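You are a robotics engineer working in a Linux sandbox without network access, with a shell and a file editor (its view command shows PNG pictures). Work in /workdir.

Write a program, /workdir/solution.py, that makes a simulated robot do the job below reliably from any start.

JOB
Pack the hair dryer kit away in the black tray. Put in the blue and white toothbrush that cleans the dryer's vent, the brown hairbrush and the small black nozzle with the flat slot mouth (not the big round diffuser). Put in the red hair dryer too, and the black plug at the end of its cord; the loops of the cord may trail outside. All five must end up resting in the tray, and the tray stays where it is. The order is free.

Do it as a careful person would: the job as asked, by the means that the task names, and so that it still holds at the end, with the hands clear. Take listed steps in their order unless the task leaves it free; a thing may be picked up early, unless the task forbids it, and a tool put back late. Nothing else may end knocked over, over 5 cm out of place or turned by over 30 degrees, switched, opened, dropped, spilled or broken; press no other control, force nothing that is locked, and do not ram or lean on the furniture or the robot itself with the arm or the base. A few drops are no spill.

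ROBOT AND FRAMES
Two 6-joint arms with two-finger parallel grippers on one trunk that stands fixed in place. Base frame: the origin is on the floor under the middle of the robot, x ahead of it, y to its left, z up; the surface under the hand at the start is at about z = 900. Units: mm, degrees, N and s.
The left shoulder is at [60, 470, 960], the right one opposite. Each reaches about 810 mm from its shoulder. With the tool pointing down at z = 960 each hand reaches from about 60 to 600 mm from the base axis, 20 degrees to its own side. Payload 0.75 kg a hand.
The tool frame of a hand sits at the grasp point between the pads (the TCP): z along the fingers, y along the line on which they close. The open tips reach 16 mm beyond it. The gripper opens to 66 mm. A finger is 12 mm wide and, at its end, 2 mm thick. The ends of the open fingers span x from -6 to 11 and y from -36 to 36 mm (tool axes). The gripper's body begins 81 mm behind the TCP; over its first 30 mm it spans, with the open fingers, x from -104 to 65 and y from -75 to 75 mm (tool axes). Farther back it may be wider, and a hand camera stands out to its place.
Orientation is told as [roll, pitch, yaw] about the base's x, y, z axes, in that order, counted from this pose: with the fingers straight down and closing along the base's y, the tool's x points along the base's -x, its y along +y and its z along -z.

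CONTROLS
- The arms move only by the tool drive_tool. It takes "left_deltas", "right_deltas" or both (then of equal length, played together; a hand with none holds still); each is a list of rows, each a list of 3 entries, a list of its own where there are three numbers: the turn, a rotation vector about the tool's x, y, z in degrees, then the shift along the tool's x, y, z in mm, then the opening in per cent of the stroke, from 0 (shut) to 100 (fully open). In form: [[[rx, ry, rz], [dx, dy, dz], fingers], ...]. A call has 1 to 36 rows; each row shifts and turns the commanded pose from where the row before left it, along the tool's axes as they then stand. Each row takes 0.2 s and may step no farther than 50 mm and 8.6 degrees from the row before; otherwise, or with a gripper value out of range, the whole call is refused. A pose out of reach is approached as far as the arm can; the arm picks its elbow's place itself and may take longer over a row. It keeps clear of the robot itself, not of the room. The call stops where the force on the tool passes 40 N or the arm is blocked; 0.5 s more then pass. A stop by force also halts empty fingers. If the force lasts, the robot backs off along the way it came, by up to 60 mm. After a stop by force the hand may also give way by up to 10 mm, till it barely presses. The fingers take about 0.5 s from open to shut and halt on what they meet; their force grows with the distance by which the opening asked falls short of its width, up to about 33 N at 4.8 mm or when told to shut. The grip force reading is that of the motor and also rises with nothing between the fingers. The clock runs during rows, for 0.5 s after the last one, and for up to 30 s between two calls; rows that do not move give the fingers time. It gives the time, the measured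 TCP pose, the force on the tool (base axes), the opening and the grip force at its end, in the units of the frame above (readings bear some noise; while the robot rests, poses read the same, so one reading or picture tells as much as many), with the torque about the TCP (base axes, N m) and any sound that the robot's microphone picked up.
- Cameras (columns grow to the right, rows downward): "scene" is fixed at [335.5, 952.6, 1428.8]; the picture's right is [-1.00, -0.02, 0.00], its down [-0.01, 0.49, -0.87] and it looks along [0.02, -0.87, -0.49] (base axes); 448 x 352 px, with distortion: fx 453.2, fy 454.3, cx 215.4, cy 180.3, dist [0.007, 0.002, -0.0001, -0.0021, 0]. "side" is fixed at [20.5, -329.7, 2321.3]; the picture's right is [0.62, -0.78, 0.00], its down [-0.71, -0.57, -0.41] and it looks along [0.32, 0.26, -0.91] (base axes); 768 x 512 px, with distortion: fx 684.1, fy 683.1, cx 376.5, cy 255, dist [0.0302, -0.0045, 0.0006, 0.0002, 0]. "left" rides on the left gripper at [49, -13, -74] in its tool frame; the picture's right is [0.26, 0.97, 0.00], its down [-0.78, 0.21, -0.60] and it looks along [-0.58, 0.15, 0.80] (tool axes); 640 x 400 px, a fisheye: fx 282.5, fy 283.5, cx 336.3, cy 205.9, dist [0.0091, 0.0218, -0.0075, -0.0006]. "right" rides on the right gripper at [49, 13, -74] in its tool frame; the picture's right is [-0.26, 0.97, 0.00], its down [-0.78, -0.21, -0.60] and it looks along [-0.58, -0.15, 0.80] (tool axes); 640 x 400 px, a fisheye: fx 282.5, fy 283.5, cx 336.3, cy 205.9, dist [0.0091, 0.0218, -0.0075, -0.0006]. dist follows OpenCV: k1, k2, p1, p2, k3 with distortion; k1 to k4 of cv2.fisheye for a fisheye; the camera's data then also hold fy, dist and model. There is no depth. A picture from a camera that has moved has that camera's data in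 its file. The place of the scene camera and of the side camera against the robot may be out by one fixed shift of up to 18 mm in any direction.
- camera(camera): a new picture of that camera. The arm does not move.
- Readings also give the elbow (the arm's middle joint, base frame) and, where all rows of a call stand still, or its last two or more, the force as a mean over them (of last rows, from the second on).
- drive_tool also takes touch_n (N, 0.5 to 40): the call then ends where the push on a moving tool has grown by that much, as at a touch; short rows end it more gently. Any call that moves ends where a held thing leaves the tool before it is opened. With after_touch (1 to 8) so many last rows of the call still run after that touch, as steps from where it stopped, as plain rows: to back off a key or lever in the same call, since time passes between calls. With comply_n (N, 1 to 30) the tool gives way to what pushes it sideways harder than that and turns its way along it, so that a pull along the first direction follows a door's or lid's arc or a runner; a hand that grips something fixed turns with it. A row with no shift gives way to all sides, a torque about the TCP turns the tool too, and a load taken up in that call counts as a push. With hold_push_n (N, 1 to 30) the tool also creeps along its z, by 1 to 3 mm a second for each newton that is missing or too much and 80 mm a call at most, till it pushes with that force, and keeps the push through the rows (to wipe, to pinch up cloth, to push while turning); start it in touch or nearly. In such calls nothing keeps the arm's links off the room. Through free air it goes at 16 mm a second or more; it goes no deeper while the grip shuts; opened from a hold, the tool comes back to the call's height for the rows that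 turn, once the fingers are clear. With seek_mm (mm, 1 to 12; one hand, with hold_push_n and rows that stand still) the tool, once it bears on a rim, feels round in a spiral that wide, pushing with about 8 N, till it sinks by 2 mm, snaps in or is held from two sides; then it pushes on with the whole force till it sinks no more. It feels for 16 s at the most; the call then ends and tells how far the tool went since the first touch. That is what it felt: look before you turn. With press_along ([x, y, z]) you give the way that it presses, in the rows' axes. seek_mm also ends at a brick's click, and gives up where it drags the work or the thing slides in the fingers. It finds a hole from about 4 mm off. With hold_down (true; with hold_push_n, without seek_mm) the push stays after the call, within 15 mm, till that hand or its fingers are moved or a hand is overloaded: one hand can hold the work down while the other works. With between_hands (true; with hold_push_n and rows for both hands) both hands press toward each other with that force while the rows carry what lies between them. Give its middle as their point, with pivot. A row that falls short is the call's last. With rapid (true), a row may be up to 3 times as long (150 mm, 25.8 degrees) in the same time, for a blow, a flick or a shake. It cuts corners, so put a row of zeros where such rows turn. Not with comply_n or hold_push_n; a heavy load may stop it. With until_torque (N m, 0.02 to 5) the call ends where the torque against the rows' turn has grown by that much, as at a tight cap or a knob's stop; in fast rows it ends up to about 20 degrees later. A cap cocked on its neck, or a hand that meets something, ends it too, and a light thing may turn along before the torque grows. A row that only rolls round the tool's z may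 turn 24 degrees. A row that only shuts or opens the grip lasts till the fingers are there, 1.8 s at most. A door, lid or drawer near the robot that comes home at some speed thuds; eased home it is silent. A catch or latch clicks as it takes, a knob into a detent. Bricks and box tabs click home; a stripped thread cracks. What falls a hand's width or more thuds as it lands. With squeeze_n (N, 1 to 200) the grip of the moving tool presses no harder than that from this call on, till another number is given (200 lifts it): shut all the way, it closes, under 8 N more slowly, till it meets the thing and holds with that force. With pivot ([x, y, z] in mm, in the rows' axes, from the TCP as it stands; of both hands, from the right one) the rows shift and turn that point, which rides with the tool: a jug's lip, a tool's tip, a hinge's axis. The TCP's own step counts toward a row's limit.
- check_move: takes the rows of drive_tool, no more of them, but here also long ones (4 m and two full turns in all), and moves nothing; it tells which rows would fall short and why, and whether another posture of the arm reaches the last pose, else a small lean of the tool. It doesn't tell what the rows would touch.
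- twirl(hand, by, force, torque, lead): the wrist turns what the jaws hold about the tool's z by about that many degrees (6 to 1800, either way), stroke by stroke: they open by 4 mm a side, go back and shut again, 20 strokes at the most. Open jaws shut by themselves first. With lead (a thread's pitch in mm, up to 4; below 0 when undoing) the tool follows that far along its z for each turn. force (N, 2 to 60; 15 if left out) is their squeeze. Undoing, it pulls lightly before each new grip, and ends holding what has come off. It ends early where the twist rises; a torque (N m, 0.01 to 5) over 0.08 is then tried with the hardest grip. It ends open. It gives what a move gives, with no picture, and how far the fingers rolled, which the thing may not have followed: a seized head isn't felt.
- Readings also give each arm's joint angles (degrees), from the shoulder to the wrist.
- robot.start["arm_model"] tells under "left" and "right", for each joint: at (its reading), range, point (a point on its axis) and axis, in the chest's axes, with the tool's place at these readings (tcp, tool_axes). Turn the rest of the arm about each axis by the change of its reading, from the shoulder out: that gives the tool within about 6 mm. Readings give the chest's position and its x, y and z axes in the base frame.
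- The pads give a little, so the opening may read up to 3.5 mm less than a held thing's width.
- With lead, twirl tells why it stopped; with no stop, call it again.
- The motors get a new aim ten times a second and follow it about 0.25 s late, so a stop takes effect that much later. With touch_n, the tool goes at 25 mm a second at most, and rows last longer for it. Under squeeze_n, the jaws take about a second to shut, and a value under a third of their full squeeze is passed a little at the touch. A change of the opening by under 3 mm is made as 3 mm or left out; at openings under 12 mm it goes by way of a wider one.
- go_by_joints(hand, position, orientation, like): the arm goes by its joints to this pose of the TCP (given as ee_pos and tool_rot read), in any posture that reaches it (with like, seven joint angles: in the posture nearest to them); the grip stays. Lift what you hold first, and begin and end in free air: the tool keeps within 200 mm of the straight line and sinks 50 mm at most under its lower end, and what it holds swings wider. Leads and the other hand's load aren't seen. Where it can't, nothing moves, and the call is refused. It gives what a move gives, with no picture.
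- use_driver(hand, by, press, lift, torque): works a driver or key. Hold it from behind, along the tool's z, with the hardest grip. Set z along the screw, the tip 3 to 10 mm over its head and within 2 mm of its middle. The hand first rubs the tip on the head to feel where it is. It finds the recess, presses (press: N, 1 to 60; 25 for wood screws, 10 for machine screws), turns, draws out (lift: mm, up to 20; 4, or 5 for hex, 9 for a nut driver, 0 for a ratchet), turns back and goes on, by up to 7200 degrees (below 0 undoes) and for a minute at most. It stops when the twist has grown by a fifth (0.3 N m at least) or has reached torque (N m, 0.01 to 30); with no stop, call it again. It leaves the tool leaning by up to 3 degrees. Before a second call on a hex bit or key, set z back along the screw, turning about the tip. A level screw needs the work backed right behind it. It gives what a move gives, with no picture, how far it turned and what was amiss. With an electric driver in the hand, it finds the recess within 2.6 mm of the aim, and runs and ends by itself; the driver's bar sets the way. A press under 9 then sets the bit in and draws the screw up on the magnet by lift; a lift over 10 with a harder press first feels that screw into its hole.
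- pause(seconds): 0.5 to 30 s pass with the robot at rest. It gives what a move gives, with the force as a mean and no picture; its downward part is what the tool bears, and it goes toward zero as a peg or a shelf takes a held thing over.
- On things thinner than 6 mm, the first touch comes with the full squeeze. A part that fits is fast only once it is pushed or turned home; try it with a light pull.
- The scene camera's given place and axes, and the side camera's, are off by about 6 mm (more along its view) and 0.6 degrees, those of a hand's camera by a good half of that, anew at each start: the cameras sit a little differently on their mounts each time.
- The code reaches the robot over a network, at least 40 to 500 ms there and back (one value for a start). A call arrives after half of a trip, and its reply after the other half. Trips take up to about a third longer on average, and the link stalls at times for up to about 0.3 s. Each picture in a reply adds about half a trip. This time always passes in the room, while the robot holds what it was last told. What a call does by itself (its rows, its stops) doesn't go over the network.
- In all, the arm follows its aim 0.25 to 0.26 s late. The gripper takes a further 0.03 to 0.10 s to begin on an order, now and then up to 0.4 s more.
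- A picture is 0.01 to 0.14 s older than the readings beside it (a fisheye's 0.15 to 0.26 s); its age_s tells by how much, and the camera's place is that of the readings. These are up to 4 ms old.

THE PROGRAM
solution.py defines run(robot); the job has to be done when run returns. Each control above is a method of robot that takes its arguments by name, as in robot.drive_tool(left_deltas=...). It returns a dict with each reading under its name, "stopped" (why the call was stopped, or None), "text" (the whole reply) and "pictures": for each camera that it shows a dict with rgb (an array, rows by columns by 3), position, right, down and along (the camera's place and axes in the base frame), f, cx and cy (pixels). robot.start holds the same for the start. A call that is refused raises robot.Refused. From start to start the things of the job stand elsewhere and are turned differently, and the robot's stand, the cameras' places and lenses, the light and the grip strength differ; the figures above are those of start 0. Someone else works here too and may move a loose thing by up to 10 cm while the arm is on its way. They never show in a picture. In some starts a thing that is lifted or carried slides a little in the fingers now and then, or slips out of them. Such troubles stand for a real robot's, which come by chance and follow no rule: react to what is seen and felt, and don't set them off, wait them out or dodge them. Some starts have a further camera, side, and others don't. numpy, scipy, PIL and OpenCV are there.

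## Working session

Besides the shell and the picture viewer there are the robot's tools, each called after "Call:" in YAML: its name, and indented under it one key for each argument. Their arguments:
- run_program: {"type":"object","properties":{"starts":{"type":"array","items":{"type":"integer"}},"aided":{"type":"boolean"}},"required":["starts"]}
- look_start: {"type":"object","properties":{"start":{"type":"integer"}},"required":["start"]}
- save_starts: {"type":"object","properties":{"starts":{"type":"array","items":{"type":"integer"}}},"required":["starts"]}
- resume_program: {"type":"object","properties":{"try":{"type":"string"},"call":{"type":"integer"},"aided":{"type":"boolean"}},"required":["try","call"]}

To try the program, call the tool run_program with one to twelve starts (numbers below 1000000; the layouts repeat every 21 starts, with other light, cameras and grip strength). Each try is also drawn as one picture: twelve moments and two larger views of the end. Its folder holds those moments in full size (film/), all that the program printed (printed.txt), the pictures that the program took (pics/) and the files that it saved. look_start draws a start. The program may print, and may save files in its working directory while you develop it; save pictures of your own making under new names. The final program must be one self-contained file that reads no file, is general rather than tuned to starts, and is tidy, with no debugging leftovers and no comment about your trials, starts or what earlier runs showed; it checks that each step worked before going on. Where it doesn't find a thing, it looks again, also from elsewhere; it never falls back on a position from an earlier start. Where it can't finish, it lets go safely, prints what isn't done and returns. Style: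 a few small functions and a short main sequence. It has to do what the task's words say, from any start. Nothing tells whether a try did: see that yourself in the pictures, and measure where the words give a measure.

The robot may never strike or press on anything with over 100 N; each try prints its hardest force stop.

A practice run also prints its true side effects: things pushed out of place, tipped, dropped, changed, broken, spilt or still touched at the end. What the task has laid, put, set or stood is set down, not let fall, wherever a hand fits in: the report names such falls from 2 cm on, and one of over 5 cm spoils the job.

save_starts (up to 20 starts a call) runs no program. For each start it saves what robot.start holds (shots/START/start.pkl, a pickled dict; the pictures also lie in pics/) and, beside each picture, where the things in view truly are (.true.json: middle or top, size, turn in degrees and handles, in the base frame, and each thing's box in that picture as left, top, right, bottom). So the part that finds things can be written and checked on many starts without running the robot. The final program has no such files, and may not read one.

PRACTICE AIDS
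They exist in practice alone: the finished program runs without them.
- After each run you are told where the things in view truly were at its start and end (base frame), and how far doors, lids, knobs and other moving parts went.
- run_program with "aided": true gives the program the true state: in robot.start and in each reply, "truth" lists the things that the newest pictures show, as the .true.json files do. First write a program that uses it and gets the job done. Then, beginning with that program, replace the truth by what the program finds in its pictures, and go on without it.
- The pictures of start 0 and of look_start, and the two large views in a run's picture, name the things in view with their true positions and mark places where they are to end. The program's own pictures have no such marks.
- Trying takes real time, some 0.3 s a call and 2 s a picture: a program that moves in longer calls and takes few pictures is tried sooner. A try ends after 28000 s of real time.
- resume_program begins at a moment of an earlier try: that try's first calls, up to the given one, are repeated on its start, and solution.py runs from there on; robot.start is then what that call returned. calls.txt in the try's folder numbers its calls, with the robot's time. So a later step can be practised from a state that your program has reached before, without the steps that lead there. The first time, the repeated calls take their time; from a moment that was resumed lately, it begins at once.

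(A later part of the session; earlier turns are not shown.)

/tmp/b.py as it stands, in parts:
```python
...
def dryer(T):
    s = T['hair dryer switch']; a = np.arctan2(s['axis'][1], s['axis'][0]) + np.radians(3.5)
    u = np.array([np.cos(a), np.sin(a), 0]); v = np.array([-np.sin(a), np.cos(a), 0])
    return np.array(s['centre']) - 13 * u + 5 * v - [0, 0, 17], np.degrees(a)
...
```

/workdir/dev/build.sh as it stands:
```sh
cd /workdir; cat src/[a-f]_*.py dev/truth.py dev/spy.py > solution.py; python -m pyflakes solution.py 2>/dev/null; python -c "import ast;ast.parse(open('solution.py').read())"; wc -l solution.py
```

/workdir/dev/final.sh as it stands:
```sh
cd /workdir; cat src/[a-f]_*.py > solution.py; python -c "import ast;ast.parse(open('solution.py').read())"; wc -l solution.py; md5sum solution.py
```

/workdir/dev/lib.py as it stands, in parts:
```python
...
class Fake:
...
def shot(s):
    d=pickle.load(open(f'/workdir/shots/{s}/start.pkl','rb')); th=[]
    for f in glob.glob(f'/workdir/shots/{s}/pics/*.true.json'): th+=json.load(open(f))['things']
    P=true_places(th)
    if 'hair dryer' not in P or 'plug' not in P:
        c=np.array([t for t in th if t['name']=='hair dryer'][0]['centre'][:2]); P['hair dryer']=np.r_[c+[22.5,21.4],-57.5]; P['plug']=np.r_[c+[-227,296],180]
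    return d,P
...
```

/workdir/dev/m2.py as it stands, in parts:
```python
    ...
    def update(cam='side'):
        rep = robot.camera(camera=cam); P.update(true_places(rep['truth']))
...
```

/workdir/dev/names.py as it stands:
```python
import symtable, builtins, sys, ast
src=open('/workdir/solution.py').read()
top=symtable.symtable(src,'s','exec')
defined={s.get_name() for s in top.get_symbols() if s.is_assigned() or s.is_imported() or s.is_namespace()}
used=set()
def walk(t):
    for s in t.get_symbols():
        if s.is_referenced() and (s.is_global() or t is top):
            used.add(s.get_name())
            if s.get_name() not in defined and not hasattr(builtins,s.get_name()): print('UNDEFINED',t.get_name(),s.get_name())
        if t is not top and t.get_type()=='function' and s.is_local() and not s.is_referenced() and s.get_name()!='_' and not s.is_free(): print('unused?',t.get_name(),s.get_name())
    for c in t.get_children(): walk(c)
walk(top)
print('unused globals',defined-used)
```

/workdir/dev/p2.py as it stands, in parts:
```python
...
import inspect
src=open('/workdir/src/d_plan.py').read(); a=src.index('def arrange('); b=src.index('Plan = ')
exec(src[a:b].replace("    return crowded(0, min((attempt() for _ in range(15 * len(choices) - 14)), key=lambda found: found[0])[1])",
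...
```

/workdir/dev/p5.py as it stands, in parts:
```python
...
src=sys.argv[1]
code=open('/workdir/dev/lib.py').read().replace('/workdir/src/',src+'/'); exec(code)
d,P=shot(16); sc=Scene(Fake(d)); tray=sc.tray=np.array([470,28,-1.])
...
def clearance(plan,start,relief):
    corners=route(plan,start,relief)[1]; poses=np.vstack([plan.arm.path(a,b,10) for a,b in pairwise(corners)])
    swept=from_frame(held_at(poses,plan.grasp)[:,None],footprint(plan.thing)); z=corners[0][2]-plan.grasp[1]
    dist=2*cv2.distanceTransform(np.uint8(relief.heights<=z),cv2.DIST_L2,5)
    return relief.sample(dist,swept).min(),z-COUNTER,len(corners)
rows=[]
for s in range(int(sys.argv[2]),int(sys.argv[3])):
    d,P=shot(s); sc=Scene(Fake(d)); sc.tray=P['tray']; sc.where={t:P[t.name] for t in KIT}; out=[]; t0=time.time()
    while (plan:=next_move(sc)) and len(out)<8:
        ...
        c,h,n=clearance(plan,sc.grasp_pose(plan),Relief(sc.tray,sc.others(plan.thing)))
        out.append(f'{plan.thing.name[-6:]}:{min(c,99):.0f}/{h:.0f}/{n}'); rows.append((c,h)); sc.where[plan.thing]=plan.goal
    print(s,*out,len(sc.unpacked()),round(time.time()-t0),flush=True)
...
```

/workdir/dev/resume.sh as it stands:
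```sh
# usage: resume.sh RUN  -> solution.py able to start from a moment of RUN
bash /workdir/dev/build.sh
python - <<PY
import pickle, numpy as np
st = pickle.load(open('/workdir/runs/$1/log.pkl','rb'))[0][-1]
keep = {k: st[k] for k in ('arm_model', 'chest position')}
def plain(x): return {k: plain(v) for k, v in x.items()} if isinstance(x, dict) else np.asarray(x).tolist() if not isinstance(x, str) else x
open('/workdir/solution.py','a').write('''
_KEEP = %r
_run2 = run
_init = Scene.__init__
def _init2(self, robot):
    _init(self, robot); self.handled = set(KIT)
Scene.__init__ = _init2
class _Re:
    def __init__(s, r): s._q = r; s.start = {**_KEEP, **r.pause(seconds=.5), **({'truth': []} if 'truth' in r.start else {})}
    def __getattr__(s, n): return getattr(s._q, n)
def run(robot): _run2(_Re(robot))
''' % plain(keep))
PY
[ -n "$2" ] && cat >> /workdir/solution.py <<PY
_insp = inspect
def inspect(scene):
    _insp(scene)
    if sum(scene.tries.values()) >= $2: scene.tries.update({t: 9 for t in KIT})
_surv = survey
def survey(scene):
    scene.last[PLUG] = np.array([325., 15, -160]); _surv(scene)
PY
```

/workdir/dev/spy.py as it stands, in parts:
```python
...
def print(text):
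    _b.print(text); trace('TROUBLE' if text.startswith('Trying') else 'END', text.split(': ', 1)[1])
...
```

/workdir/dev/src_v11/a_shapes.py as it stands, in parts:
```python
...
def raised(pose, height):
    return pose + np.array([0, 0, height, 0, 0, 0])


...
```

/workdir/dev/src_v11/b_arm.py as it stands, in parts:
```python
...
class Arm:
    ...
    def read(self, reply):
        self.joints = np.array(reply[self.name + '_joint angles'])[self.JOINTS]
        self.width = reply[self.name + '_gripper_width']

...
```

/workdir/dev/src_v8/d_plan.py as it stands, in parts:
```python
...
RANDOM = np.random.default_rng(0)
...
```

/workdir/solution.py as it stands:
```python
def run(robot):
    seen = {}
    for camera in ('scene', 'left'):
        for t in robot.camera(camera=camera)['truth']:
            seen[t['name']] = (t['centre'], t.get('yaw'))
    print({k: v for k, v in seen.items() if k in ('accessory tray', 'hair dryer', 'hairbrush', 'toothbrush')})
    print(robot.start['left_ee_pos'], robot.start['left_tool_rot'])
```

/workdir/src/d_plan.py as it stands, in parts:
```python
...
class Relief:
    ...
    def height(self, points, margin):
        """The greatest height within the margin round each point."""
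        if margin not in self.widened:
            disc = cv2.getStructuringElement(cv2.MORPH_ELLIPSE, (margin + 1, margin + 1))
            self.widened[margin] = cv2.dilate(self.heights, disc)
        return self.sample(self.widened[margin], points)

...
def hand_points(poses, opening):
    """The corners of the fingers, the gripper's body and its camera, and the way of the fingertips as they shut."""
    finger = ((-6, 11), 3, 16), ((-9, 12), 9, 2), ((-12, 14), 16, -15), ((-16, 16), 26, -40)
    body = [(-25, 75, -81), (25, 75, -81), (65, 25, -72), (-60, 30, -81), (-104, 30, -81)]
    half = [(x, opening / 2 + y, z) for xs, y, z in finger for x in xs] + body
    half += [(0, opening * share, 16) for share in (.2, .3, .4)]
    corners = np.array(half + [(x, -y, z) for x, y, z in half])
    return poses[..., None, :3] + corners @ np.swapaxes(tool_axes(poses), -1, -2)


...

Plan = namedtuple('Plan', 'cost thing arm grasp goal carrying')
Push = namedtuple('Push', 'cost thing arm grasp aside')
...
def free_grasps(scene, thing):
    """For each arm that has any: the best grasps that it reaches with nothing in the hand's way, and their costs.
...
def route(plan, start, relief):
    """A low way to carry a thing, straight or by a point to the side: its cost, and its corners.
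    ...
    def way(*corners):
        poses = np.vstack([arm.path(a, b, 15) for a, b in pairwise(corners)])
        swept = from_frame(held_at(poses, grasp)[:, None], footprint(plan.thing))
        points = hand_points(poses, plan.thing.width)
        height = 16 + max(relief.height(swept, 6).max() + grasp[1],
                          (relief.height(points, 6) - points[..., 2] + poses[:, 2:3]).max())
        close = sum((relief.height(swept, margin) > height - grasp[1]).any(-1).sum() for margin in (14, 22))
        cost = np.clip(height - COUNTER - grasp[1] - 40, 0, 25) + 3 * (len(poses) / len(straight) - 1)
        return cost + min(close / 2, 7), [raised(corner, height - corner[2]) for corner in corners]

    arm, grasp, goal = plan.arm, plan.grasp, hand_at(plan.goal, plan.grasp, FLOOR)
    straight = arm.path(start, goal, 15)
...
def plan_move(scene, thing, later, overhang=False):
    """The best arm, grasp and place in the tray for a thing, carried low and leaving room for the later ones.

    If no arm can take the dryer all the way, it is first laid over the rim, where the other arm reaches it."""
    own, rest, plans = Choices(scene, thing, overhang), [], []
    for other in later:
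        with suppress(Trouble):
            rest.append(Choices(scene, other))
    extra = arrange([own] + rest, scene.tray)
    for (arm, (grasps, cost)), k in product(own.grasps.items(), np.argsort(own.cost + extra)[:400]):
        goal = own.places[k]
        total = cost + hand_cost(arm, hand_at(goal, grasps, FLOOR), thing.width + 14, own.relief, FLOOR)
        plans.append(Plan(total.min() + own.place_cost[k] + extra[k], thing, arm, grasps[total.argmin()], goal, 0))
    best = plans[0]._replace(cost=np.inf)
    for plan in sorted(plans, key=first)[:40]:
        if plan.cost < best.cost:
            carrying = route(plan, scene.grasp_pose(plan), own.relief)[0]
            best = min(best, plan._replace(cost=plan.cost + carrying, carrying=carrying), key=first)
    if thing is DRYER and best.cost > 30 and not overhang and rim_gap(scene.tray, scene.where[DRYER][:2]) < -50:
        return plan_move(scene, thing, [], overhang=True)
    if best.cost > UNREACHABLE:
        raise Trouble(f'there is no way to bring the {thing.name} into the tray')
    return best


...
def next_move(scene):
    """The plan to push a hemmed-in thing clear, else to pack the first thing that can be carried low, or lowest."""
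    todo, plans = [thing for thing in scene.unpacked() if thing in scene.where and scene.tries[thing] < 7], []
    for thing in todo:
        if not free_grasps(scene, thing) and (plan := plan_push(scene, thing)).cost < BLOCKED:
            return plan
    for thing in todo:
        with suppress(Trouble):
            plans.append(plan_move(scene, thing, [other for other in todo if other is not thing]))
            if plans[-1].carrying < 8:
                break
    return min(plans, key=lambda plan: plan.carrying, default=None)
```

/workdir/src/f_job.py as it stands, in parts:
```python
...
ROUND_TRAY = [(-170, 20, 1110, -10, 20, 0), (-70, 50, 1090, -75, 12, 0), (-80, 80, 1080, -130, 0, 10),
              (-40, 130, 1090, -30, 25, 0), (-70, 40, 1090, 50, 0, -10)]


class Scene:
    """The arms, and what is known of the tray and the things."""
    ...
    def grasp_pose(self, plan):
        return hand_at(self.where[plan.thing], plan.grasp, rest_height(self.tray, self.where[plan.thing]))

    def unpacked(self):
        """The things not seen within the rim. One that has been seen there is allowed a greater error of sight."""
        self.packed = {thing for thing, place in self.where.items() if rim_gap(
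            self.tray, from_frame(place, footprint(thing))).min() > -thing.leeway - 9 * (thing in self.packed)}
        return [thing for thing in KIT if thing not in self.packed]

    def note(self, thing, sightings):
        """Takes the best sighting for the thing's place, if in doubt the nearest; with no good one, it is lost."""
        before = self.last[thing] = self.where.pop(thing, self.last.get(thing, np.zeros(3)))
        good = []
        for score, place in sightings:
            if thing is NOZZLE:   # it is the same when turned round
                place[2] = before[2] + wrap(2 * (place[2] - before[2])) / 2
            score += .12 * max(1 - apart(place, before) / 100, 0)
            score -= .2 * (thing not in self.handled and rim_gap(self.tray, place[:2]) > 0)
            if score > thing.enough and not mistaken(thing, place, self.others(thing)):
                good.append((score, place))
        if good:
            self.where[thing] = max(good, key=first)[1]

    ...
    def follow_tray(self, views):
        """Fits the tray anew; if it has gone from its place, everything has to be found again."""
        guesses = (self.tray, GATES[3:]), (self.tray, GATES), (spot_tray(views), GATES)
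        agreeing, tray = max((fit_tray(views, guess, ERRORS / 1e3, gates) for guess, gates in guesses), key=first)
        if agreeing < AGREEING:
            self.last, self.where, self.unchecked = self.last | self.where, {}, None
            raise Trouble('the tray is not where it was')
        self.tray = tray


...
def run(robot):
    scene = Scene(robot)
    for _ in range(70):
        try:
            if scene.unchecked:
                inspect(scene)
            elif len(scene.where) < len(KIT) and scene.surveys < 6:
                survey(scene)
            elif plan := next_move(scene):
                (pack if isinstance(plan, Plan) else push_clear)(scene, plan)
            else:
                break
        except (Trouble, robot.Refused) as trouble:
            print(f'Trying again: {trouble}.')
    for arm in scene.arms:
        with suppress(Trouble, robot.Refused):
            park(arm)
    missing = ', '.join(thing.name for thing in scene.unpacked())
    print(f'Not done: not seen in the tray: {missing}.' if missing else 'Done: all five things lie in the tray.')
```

```bash
cd /workdir; export OMP_NUM_THREADS=1; python - <<'E'
def sub(p,old,new):
    s=open(p).read(); assert s.count(old)==1,(p,old); open(p,'w').write(s.replace(old,new))
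p='src/d_plan.py'
sub(p,"'cost thing arm grasp goal carrying'","'cost thing arm grasp goal lift'")
sub(p,"""            carrying = route(plan, scene.grasp_pose(plan), own.relief)[0]
            best = min(best, plan._replace(cost=plan.cost + carrying, carrying=carrying), key=first)
""","""            cost, corners = route(plan, scene.grasp_pose(plan), own.relief)
            lift = corners[0][2] - plan.grasp[1] - COUNTER
            best = min(best, plan._replace(cost=plan.cost + cost, lift=lift), key=first)
""")
sub(p,"if plans[-1].carrying < 8:","if plans[-1].lift < 47:")
sub(p,"key=lambda plan: plan.carrying","key=lambda plan: plan.lift")
sub(p,"""        close = sum((relief.height(swept, margin) > height - grasp[1]).any(-1).sum() for margin in (14, 22))
        cost = np.clip(height - COUNTER - grasp[1] - 40, 0, 25) + 3 * (len(poses) / len(straight) - 1)
        return cost + min(close / 2, 7), [raised(corner, height - corner[2]) for corner in corners]
""","""        cost = np.clip(height - COUNTER - grasp[1] - 40, 0, 25) + 3 * (len(poses) / len(straight) - 1)
        cost += sum(min((relief.height(swept, margin) > height - grasp[1]).any(-1).sum(), 3) for margin in (10, 16, 22))
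        return cost, [raised(corner, height - corner[2]) for corner in corners]
""")
E
awk 'length>120' src/*.py; cd dev; python - <<'E'
s=open('p5.py').read()
s=s.replace("for s in range(int(sys.argv[2]),int(sys.argv[3])):\n    d,P=shot(s);","for s in range(int(sys.argv[2]),int(sys.argv[3])):\n    RANDOM=np.random.default_rng(s); rng=np.random.default_rng(s+99); d,P=shot(s%21); P={k:v+rng.normal(size=3)*[4,4,1.5] for k,v in P.items()};")
s=s.replace("sc.where[plan.thing]=plan.goal","sc.where[plan.thing]=plan.goal+rng.normal(size=3)*[2,2,1.5]")
s=s.replace("dist=2*cv2.distanceTransform(np.uint8(relief.heights<=z),cv2.DIST_L2,5)","dist=2*np.minimum(cv2.distanceTransform(np.uint8(relief.heights<=z),cv2.DIST_L2,5),99)")
open('p5.py','w').write(s)
E
(python p5.py /workdir/dev/src_v11 0 63 > ../v/o1.txt 2>&1 & python p5.py /workdir/src 0 63 > ../v/o2.txt 2>&1; wait); tail -n1 ../v/o1.txt; tail -n1 ../v/o2.txt
```

```text
Still running in the background as job /tmp/bash_jobs.1000/264e2be02d3f (pid 12866).
```

```bash
cd /workdir; cat /tmp/bash_jobs.1000/264e2be02d3f/stdout; for f in v/o1.txt v/o2.txt; do echo $f; grep -E "/(5[1-9]|[6-9][0-9]|1[0-9][0-9])/[23]|push| [1-5] [0-9]+$" $f; echo -n "two dryer moves: "; grep -c "dryer.*dryer" $f; done
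```

```text
clearance <10,<14,<20 [np.int64(25), np.int64(53), np.int64(102)] high 3 307
clearance <10,<14,<20 [np.int64(16), np.int64(30), np.int64(63)] high 5 307
v/o1.txt
push 8.1 left [-50.   3.   0.   0.   0.] 28 gap -29.5 False
push 8.5 left [-50.   3. 180.   0.   0.] 28 gap -29.5 False
push 8.7 left [-50.   3.   0.   0.   0.] 30 gap -31.5 False
push 8.9 left [-50.   3. 180.   0.   0.] 28 gap -29.5 False
4 push 5 0
11 plug:99/38/2  dryer:99/36/2  dryer:93/36/2 rbrush:13/36/3 hbrush:17/38/2 nozzle:13/62/3 0 19
23 plug:99/38/2  dryer:99/36/2 hbrush:32/38/2 nozzle:17/36/2 rbrush:99/90/2 0 19
29 push 5 0
36 push 5 0
37 push 5 0
43 push 5 0
49 push 5 0
53 plug:99/38/2  dryer:99/36/2  dryer:99/36/2 rbrush:10/36/3 hbrush:24/38/2 nozzle:17/62/3 0 20
56 push 5 0
60 push 5 0
clearance <10,<14,<20 [np.int64(25), np.int64(53), np.int64(102)] high 3 307
two dryer moves: 32
v/o2.txt
push 20.6 left [40.   4.4  0.   0.   0. ] 8 gap 5.8 False
push 21.9 left [ 40.    4.4 180.    0.   12. ] 8 gap 5.8 False
push 21.9 left [ 40.    4.4 180.    0.    0. ] 8 gap 5.8 False
push 22.0 left [40.   4.4  0.   0.   0. ] 8 gap 5.8 False
4 push 5 0
10 plug:99/38/2  dryer:99/36/2  dryer:99/36/2 rbrush:8/36/3 nozzle:34/36/3 hbrush:99/90/2 0 19
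11 plug:99/38/2  dryer:99/36/2  dryer:93/36/2 rbrush:16/36/3 hbrush:34/38/2 nozzle:28/62/3 0 20
23 plug:99/38/2  dryer:99/36/2 hbrush:32/38/2 nozzle:17/36/2 rbrush:99/90/2 0 21
29 push 5 0
36 push 5 0
37 push 5 0
43 push 5 0
49 push 5 0
52 plug:99/38/2  dryer:99/36/2  dryer:99/36/2 rbrush:10/36/3 nozzle:11/36/3 hbrush:99/90/2 0 23
53 plug:99/38/2  dryer:99/36/2  dryer:99/36/2 rbrush:16/36/3 hbrush:24/38/2 nozzle:28/62/3 0 20
56 push 5 0
60 push 5 0
clearance <10,<14,<20 [np.int64(16), np.int64(30), np.int64(63)] high 5 307
two dryer moves: 32
```

```bash
cd /workdir; bash dev/resume.sh 029_start310
```

```text
1210 solution.py
```

Call:
resume_program:
  try: "028_start310"
  call: 407
  aided: true

```text
start 310: the program ran to its end; ended at 1272 s after 307 calls; force stops 0; side effects: none; picture: runs/034_start310/film.png
truly, at the start (base frame, mm): toothbrush middle [482.0, 215.0, 908.0], turned 173.0 degrees; accessory tray middle [470.0, 30.0, 910.0], turned -90.0 degrees; hairbrush middle [511.0, 382.0, 920.0], turned -68.0 degrees; concentrator nozzle middle [279.0, 234.0, 928.0], turned -109.0 degrees; hair dryer plug middle [376.0, -140.0, 909.0], turned 92.0 degrees; hair dryer middle [600.0, -436.0, 921.0], turned 130.0 degrees; comb middle [400.0, 950.0, 902.0], turned -90.0 degrees; hair dryer cord middle [441.0, -316.0, 905.0]; outlet switch middle [646.0, 595.0, 1017.0], turned to -12.0 degrees (shut -12.0, open 12.0); diffuser middle [700.0, 850.0, 939.0], turned -90.0 degrees
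truly, at the end (base frame, mm): toothbrush middle [433.0, 111.0, 912.0], turned -26.0 degrees; accessory tray middle [472.0, 24.0, 910.0], turned -91.0 degrees; hairbrush middle [392.0, 31.0, 924.0], turned 117.0 degrees; concentrator nozzle middle [371.0, -41.0, 932.0], turned -30.0 degrees; hair dryer plug middle [325.0, -91.0, 915.0], turned 82.0 degrees; hair dryer middle [521.0, -51.0, 929.0], turned -106.0 degrees; hair dryer cord middle [418.0, -296.0, 910.0]; outlet switch middle [646.0, 595.0, 1017.0], turned to -12.0 degrees (shut -12.0, open 12.0)
truly, parts that move: outlet switch turns from -12 (shut) to 12 (open) degrees: -12 at the start, -12 to -12 on the way, -12 at the end; hair dryer switch slides from 0 (shut) to 22 (open) mm: 0 at the start, 0 to 0 on the way, 0 at the end; fan wheel turns from 0 (shut) to 360 (open) degrees: -1.1 at the start, -1.1 to -0.5 on the way, -0.5 at the end
Trying again: the hair dryer is not where it was.
Trying again: the hair dryer is not where it was.
Not done: not seen in the tray: hair dryer.
```

```bash
cd /workdir; grep -v "look\|bring\|swing" runs/034_start310/trace.txt | cut -c1-200
```

```text
survey [469.4  26.   -0.7] 2130 TRUE [470.  28.  -1.] [ 1.   0.5 -0.1 -2.  -0.6 -1.  -0.3 -0.2  0.1] [ 50.8  -8.4 -79.4] [ 0.7  0.1  0.3 -2.4  0.2  1.4  0.  -0.6 -0.1] [ 50.2  11.9 -74.5]
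   note hair dryer [479. -47.  74.] TRUE [476. -40.  72.] | 0.64 [479. -47.  74.] 0.40 [ 527.   63. -108.] 0.20 [ 610.   34. -124.]
   note hairbrush [407.   7. 114.] TRUE [408.  11. 115.] | 0.66 [407.   7. 114.] 0.29 [402.  13. -48.] 0.17 [356. 136. -18.]
   note toothbrush [414. 144. -14.] TRUE [416. 147. -11.] | 1.04 [414. 144. -14.] 1.03 [408. 146. -14.] 0.93 [410. 146. -14.]
   note nozzle [279. 234.  70.] TRUE [ 279.  234. -109.] | 0.74 [279. 234.  70.] 0.74 [279. 234.  70.] 0.40 [281. 235. -80.]
   note plug 0 TRUE [323. -87. 169.] | 0.29 [432.  10. 102.] 0.29 [ 409. -292.    8.] 0.29 [ 410. -293.   14.]
   note plug 0 TRUE [323. -87. 169.] | 0.35 [ 428. -350.  -22.] 0.32 [ 435. -294. -164.] 0.30 [ 414. -298.    2.]
survey [469.7  26.4  -0.7] 2073 TRUE [470.  28.  -1.] [ 1.   0.5 -0.1 -2.  -0.6 -0.9 -0.2 -0.1  0.1] [ 50.7  -8.3 -79.5] [ 0.7  0.1  0.3 -2.4  0.2  1.3  0.  -0.5 -0.1] [ 50.1  11.9 -74.6]
   note plug 0 TRUE [323. -87. 169.] | 0.27 [ 410. -294.    8.] 0.27 [ 410. -294.    8.] 0.27 [ 440. -290. -166.]
   note plug 0 TRUE [323. -87. 169.] | 0.34 [ 424. -348.  -24.] 0.33 [ 438. -292. -164.] 0.32 [ 406. -295.    6.]
survey [469.8  25.9  -0.8] 2081 TRUE [470.  28.  -1.] [ 1.   0.5 -0.1 -2.  -0.7 -1.  -0.3 -0.2  0.1] [ 50.7  -8.4 -79.4] [ 0.7  0.1  0.3 -2.4  0.2  1.3 -0.  -0.6 -0.1] [ 50.3  11.7 -74.6]
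   note plug 0 TRUE [323. -87. 169.] | 0.32 [324. -90. 170.] 0.31 [371.  42. 126.] 0.28 [ 410. -294.    8.]
   note plug [324. -90. 170.] TRUE [323. -87. 169.] | 0.60 [324. -90. 170.] 0.60 [324. -90. 170.] 0.21 [ 424. -104.    4.]
PLAN toothbrush left 14.6 grasp [ 40.    4.4 180.    0.  -12. ] aside 8
   note toothbrush [407. 144. -14.] TRUE [416. 147. -11.] | 0.85 [407. 144. -14.] 0.85 [407. 144. -14.] 0.72 [384. 152. -16.]
   note toothbrush [404. 144. -12.] TRUE [416. 147. -11.] | 0.95 [404. 144. -12.] 0.95 [404. 144. -12.] 0.85 [378. 152. -14.]
   tray [469.6  25.3  -0.7] 773 TRUE [470.  28.  -1.]
   note hair dryer [477. -45.  74.] TRUE [476. -40.  72.] | 0.38 [476. -44.  74.] 0.38 [477. -45.  74.] 0.28 [ 525.   32. -162.]
   note hairbrush [406.   4. 116.] TRUE [405.   8. 117.] | 0.67 [406.   4. 116.] 0.67 [405.   4. 116.] 0.28 [419. -24. -62.]
   note toothbrush [407. 125. -28.] TRUE [411. 124. -26.] | 1.01 [407. 125. -28.] 0.64 [391. 133. 152.] 0.46 [360. 152. -30.]
   note plug [324. -89. 172.] TRUE [323. -87. 169.] | 0.73 [324. -89. 172.] 0.73 [324. -89. 172.] 0.26 [371.   9. 130.]
PLAN hair dryer left 47.5 grasp [  0.   33.5 180.   40.   24. ] goal [559.1 -15.8 109.3] [ 90.  -40.  109.3]
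   note hair dryer [477. -47.  72.] TRUE [476. -40.  72.] | 0.51 [477. -47.  72.] 0.51 [477. -47.  72.] 0.19 [ 544.   47. -160.]
   note hair dryer [458. -51.  54.] TRUE [482. -40.  68.] | 0.41 [458. -51.  54.] 0.37 [471. -55.  62.] 0.21 [ 467. -100.   80.]
TROUBLE the hair dryer is not where it was.
PLAN nozzle left 6.1 grasp [  0.   20.8 180.   20.    0. ] goal [358.9 -33.3 149.3] [-110.   -60.   149.3]
   note nozzle [282. 238.  68.] TRUE [ 279.  234. -109.] | 0.90 [282. 238.  68.] 0.90 [282. 238.  68.] 0.90 [282. 238.  68.]
   note nozzle [284. 240.  68.] TRUE [ 279.  234. -109.] | 0.82 [284. 240.  68.] 0.82 [284. 240.  68.] 0.82 [284. 241.  68.]
   take [  -0.1   -0.4   -0.6 -359.9    0.1    0.1]
   width 46.2
   height 44.5 3
   tray [469.9  25.7  -0.8] 822 TRUE [470.  28.  -1.]
   note hair dryer [482. -44.  68.] TRUE [482. -40.  68.] | 0.36 [482. -44.  68.] 0.23 [453. -43.  64.] 0.18 [424.  46. -14.]
   note hairbrush [406.   5. 118.] TRUE [405.   8. 117.] | 0.63 [406.   5. 118.] 0.63 [406.   5. 118.] 0.29 [413.  -7. -48.]
   note toothbrush [410. 124. -28.] TRUE [411. 124. -26.] | 0.98 [411. 124. -28.] 0.98 [410. 124. -28.] 0.63 [392. 134. 152.]
   note nozzle [ 367.  -40. -209.] TRUE [369. -38. -30.] | 0.72 [ 367.  -40. -209.] 0.71 [ 365.  -40. -210.] 0.71 [ 366.  -40. -210.]
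   note plug [325. -88. 174.] TRUE [323. -87. 171.] | 0.74 [325. -88. 174.] 0.74 [325. -88. 174.] 0.28 [381.   6. 142.]
PLAN hair dryer left 47.9 grasp [  0.  35. 180.  40.  28.] goal [559.4 -15.5 109.2] [ 90.  -40.  109.2]
   note hair dryer [483. -48.  68.] TRUE [482. -40.  68.] | 0.50 [483. -48.  68.] 0.50 [483. -48.  68.] 0.25 [443.  38. -30.]
   note hair dryer [467. -53.  48.] TRUE [489. -46.  65.] | 0.64 [464.  13. -38.] 0.60 [467. -53.  48.] 0.37 [489. -51.  64.]
TROUBLE the hair dryer is not where it was.
END not seen in the tray: hair dryer.
```

View /workdir/runs/034_start310/film.png

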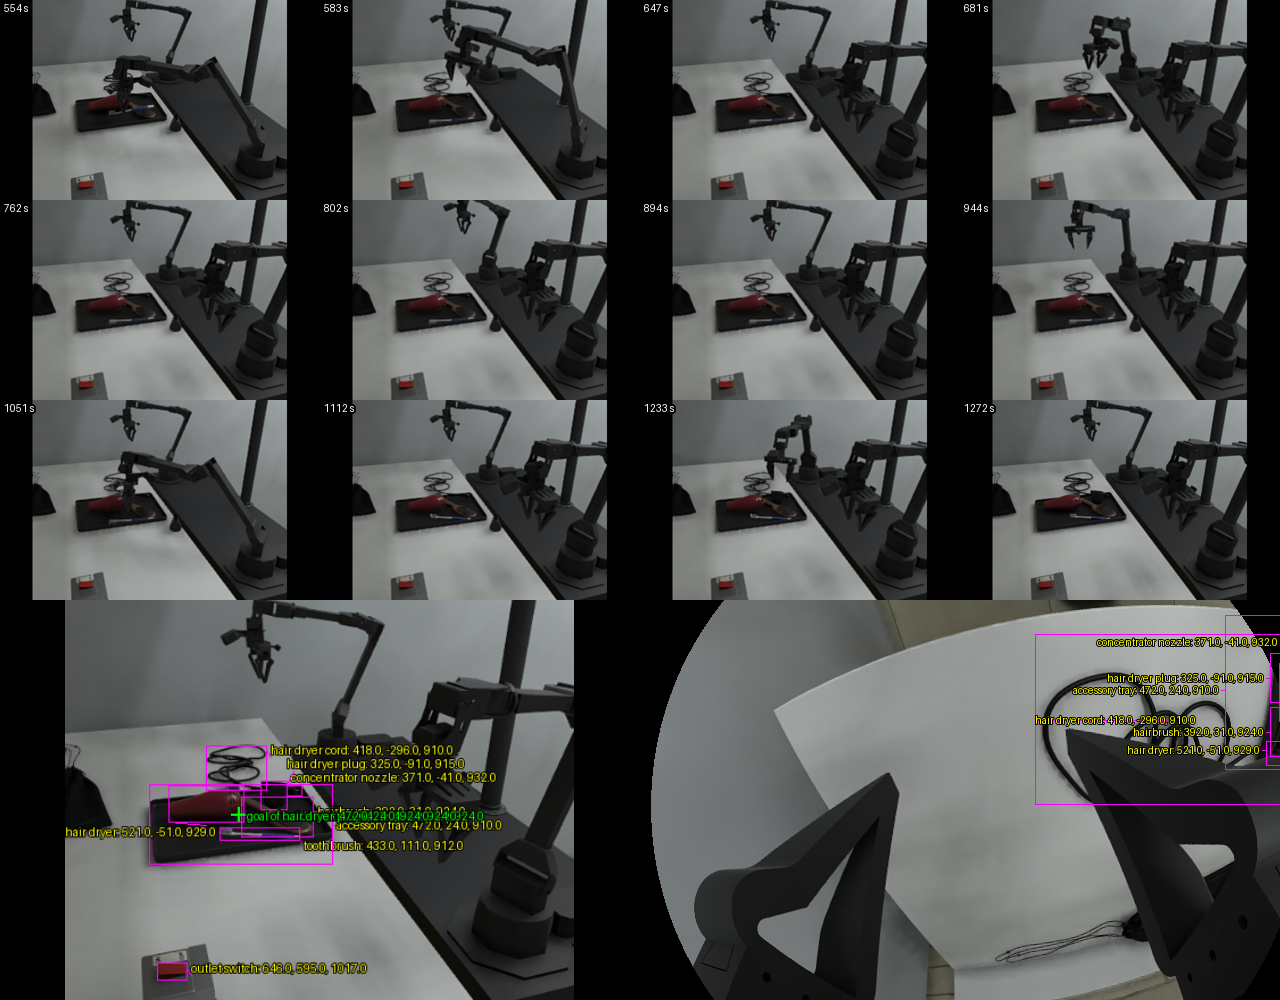

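```bash
cd /workdir; export OMP_NUM_THREADS=1; python - <<'E'
def sub(p,old,new):
    s=open(p).read(); assert s.count(old)==1,(p,old); open(p,'w').write(s.replace(old,new))
p='src/d_plan.py'
sub(p,"""    body = [(-25, 75, -81),""","""    inner = ((-12, 14), 0, -25), ((-16, 16), 0, -50)
    body = [(-25, 75, -81),""")
sub(p,"for xs, y, z in finger for x in xs]","for xs, y, z in finger + inner for x in xs]")
p='src/f_job.py'
sub(p,"""            self.last, self.where, self.unchecked = self.last | self.where, {}, None
""","""            self.forget(KIT)
""")
sub(p,"""    def note(self, thing, sightings):""","""    def forget(self, things):
        \"\"\"Has these things searched for anew.\"\"\"
        self.last.update({thing: self.where.pop(thing) for thing in things if thing in self.where})
        self.unchecked = None

    def note(self, thing, sightings):""")
sub(p,"""            elif len(scene.where) < len(KIT) and scene.surveys < 6:""","""            elif len(scene.where) < len(KIT) and scene.surveys < SURVEYS:""")
sub(p,"""            else:
                break
""","""            elif scene.unpacked() and scene.surveys < SURVEYS:
                scene.forget(scene.unpacked())
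            else:
                break
""")
sub(p,"""(-40, 130, 1090, -30, 25, 0), (-70, 40, 1090, 50, 0, -10)]
""","""(-40, 130, 1090, -30, 25, 0), (-70, 40, 1090, 50, 0, -10)]
SURVEYS = 6   # how often the whole counter is looked over at the most
""")
E
awk 'length>120' src/*.py; cd dev; cat > p6.py <<'E'
import sys
src=sys.argv[1]
exec(open('/workdir/dev/lib.py').read().replace('/workdir/src/',src+'/'))
d,P=shot(16); sc=Scene(Fake(d)); tray=sc.tray=np.array([469.6,25.3,-.7])
sc.where={DRYER:np.array([477,-45,74.]),HAIRBRUSH:np.array([406,4,116.]),TOOTHBRUSH:np.array([407,125,-28.]),PLUG:np.array([324,-89,172.]),NOZZLE:P['nozzle']}
g=free_grasps(sc,DRYER); print({a.name:(len(v[0]),v[0][0],v[1][0]) for a,v in g.items()})
p=next_move(sc); print(type(p).__name__,p[0],p[1].name,p[2].name,p[3:])
E
python p6.py /workdir/dev/src_v11; python p6.py /workdir/src; sed -i 's/P={k:v+rng.normal(size=3)\*\[4,4,1.5\] for k,v in P.items()}/o=rng.normal(size=3)*[4,4,0]; P={k:v+o+rng.normal(size=3)*[1.5,1.5,1] for k,v in P.items()}/; s/{n}/{n}{plan.grasp[2:].astype(int).tolist() if plan.thing is DRYER else ""}/' p5.py; (timeout 540 python p5.py /workdir/dev/src_v11 0 21 > ../v/o1.txt 2>&1 & timeout 540 python p5.py /workdir/src 0 21 > ../v/o2.txt 2>&1; wait); tail -n 22 ../v/o1.txt; tail -n 22 ../v/o2.txt
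```

```text
{'left': (13, array([  0. ,  35.1, 180. ,  30. ,  28. ]), np.float64(24.742059479597078)), 'right': (58, array([ 0., 30.,  0., 30., 16.]), np.float64(11.456294532819955))}
Plan 47.322513998975836 hair dryer left (array([  0. ,  33.5, 180. ,  40. ,  24. ]), array([559.1, -15.8, 109.3]), np.float64(0.0))
{'left': (1, array([  0. ,  34.1, 180. ,  15. ,  28. ]), np.float64(54.754363656614274)), 'right': (58, array([ 0., 30.,  0., 30., 16.]), np.float64(11.456294532819955))}
Plan 81.44399908252633 hair dryer right (array([  0.,  33., 180., -25.,  28.]), array([559.1, -15.8, 109.3]), np.float64(36.0))
0 plug:99/38/2  dryer:99/36/2[0, 35, 8]  dryer:99/36/2[0, 0, -24] rbrush:6/36/3 hbrush:12/38/3 nozzle:29/36/3 0 19
1 plug:99/37/2  dryer:99/36/2[0, 35, 4] rbrush:14/36/3 hbrush:19/40/3 nozzle:64/36/2 0 14
2 plug:99/37/2  dryer:99/36/2[0, 35, -4] hbrush:20/38/2 nozzle:96/36/2 rbrush:16/36/3 0 17
3 plug:99/38/2  dryer:99/36/2[0, 30, 0] rbrush:12/36/3 hbrush:14/38/3 nozzle:23/38/2 0 14
4 plug:99/38/2  dryer:99/36/2[0, 40, 16]  dryer:99/36/2[0, 40, -8] rbrush:32/36/2 hbrush:13/39/2 nozzle:23/36/2 0 16
5 plug:99/38/2  dryer:99/36/2[0, 40, 16]  dryer:99/36/2[0, -10, -28] rbrush:13/36/2 hbrush:18/38/3 nozzle:22/36/2 0 15
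6 plug:99/37/2  dryer:99/36/2[0, 40, 24]  dryer:99/36/2[0, -5, -16] rbrush:17/36/2 hbrush:20/40/2 nozzle:10/38/2 0 16
7 plug:99/38/2  dryer:99/36/2[0, 25, 0] rbrush:15/36/2 hbrush:10/38/3 nozzle:54/36/2 0 14
8 plug:99/38/2  dryer:99/36/2[0, 40, 28]  dryer:99/36/2[0, -5, -24] rbrush:10/36/2 hbrush:14/39/3 nozzle:80/36/2 0 16
9 plug:99/38/2  dryer:99/36/2[0, 35, 20]  dryer:99/36/2[180, 15, 28] rbrush:14/36/2 nozzle:56/36/2 hbrush:13/56/3 0 17
10 plug:99/38/2  dryer:99/36/2[0, 35, 16]  dryer:99/36/2[0, -10, -28] hbrush:10/41/3 nozzle:25/36/3 rbrush:17/36/2 0 18
11 plug:99/38/2  dryer:99/36/2[0, 35, 24]  dryer:98/36/2[0, -5, -8] rbrush:10/36/3 hbrush:16/38/2 nozzle:16/62/3 0 18
12 plug:99/38/2  dryer:99/36/2[0, 40, 20]  dryer:99/36/2[0, -5, -16] rbrush:24/36/2 hbrush:7/40/3 nozzle:58/36/2 0 15
13 plug:99/38/2  dryer:99/36/2[0, 40, 24]  dryer:99/36/2[0, -10, -28] rbrush:18/36/2 hbrush:52/40/2 nozzle:12/38/2 0 17
14 plug:99/38/2  dryer:99/36/2[0, 30, 0] rbrush:6/36/2 hbrush:7/38/3 nozzle:72/36/2 0 14
15 plug:99/37/2  dryer:99/36/2[0, 40, 16]  dryer:99/36/2[0, -5, -16] rbrush:11/36/3 hbrush:20/38/2 nozzle:10/36/3 0 19
16 plug:99/38/2  dryer:99/36/2[0, 25, 0] rbrush:14/36/2 hbrush:20/39/3 nozzle:85/36/2 0 17
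17 plug:99/38/2  dryer:99/36/2[0, 40, 16]  dryer:99/36/2[0, -15, -28] rbrush:13/36/3 hbrush:13/38/2 nozzle:14/36/3 0 17
18 plug:99/37/2  dryer:99/36/2[0, 35, 8]  dryer:99/36/2[0, 0, -20] rbrush:17/36/2 hbrush:26/38/3 nozzle:54/36/2 0 21
19 plug:99/38/2  dryer:99/36/2[0, 25, 0] rbrush:15/36/2 hbrush:12/40/2 nozzle:64/36/2 0 16
20 plug:99/37/2  dryer:99/36/2[0, 40, 8] rbrush:10/36/3 hbrush:14/38/2 nozzle:20/36/2 0 15
clearance <10,<14,<20 [np.int64(8), np.int64(21), np.int64(41)] high 2 118
0 plug:99/38/2  dryer:99/36/2[0, 35, 8]  dryer:99/36/2[0, -10, -16] rbrush:6/36/3 nozzle:32/36/3 hbrush:26/62/3 0 21
1 plug:99/37/2  dryer:99/36/2[0, 35, 4] rbrush:16/36/3 hbrush:25/40/3 nozzle:64/36/2 0 14
2 plug:99/37/2  dryer:99/36/2[0, 35, -4] hbrush:20/38/2 nozzle:96/36/2 rbrush:16/36/3 0 19
3 plug:99/38/2  dryer:99/36/2[0, 30, 0] rbrush:12/36/3 hbrush:38/38/3 nozzle:34/38/2 0 15
4 plug:99/38/2  dryer:99/36/2[0, 40, 16]  dryer:99/36/2[0, 40, -8] rbrush:32/36/2 hbrush:13/38/3 nozzle:25/36/3 0 16
5 plug:99/38/2  dryer:99/36/2[0, 40, 16]  dryer:99/36/2[180, 5, 28] rbrush:13/36/3 hbrush:18/38/3 nozzle:24/36/3 0 15
6 plug:99/37/2  dryer:99/36/2[0, 40, 24]  dryer:99/36/2[0, 5, -20] rbrush:22/36/2 hbrush:35/40/2 nozzle:20/36/2 0 17
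7 plug:99/38/2  dryer:99/36/2[0, 25, 0] rbrush:15/36/3 hbrush:25/40/2 nozzle:54/36/2 0 14
8 plug:99/38/2  dryer:99/36/2[0, 40, 28]  dryer:99/36/2[0, 0, -24] rbrush:10/36/3 hbrush:23/40/3 nozzle:66/36/2 0 17
9 plug:99/38/2  dryer:99/36/2[0, 35, 20]  dryer:99/36/2[0, -5, -28] rbrush:20/36/2 nozzle:45/36/2 hbrush:99/90/2 0 18
10 plug:99/38/2  dryer:99/36/2[0, 35, 16]  dryer:99/36/2[0, 35, -20] rbrush:6/36/3 nozzle:24/36/3 hbrush:15/38/3 0 20
11 plug:99/38/2  dryer:99/36/2[0, 35, 24]  dryer:99/36/2[0, 5, -12] hbrush:17/38/3 nozzle:21/36/3 rbrush:24/36/2 0 21
12 plug:99/38/2  dryer:99/36/2[0, 40, 20]  dryer:99/36/2[0, 5, -24] rbrush:13/36/3 hbrush:22/40/3 nozzle:83/36/2 0 17
13 plug:99/38/2  dryer:99/36/2[0, 40, 24]  dryer:99/36/2[0, -5, -28] rbrush:15/36/3 hbrush:40/40/2 nozzle:25/36/3 0 18
14 plug:99/38/2  dryer:99/36/2[0, 30, 0] rbrush:6/36/3 hbrush:22/38/3 nozzle:80/36/2 0 17
15 plug:99/37/2  dryer:99/36/2[0, 40, 16]  dryer:99/36/2[0, 5, -20] rbrush:11/36/3 hbrush:20/38/2 nozzle:39/38/2 0 21
16 plug:99/38/2  dryer:99/36/2[0, 25, 0] rbrush:14/36/3 hbrush:26/38/3 nozzle:85/36/2 0 18
17 plug:99/38/2  dryer:99/36/2[0, 40, 16]  dryer:99/36/2[0, 40, 8] rbrush:23/36/3 hbrush:27/40/2 nozzle:23/36/3 0 19
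18 plug:99/37/2  dryer:99/36/2[0, 35, 8]  dryer:99/36/2[0, 5, -20] rbrush:17/36/2 hbrush:26/38/3 nozzle:54/36/2 0 19
19 plug:99/38/2  dryer:99/36/2[0, 25, 0] rbrush:15/36/2 hbrush:25/40/3 nozzle:64/36/2 0 16
20 plug:99/37/2  dryer:99/36/2[0, 40, 8] rbrush:24/36/3 hbrush:20/38/2 nozzle:18/36/3 0 16
clearance <10,<14,<20 [np.int64(4), np.int64(9), np.int64(23)] high 2 118
```

```bash
cd /workdir; bash dev/final.sh; md5sum solution.py; wc solution.py; python dev/names.py solution.py 2>&1 | tail -5; awk 'length>120' solution.py | wc -l; ls; ls dev | head -80
```

```text
1133 solution.py
087937e5689a803b1d76519cad7278c5  solution.py
087937e5689a803b1d76519cad7278c5  solution.py
 1133  7412 56715 solution.py
unused? genexpr .0
unused? genexpr .0
unused? aim planned
unused? genexpr .0
unused globals {'run'}
0
dev
pics
runs
shots
solution.py
src
start0
v
base.py
build.sh
c1.py
c2.py
c3.py
cal.pkl
d1.py
d2.py
d3.py
d4.py
e1.py
e2.py
e3.py
e4.py
e5.py
e6.py
f1.py
fin.py
final.sh
fit1.pkl
fit1.py
fit2.pkl
fit2.py
fit3.py
g1.py
g2.py
g3.py
geo.py
k1.py
k2.py
k3.py
k4.py
k5.py
k6.py
kin.py
lib.py
ls_starts.py
m1.py
m2.py
max_left_0.npy
max_left_2.npy
max_left_5.npy
max_left_6.npy
max_right_0.npy
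max_right_2.npy
max_right_5.npy
max_right_6.npy
mem.py
mv.py
names.py
old_final.py
p1.py
p2.py
p3.py
p4.py
p5.py
p6.py
pr.py
r1.py
r2.py
r3.py
r4.py
r5.py
r6.py
r7.py
r8.py
resume.sh
s1.py
s2.py
sheet.py
sidebird.py
solution_016.py
solution_028.py
spy.py
src_v10
src_v11
src_v4
src_v5
src_v6
src_v7
```

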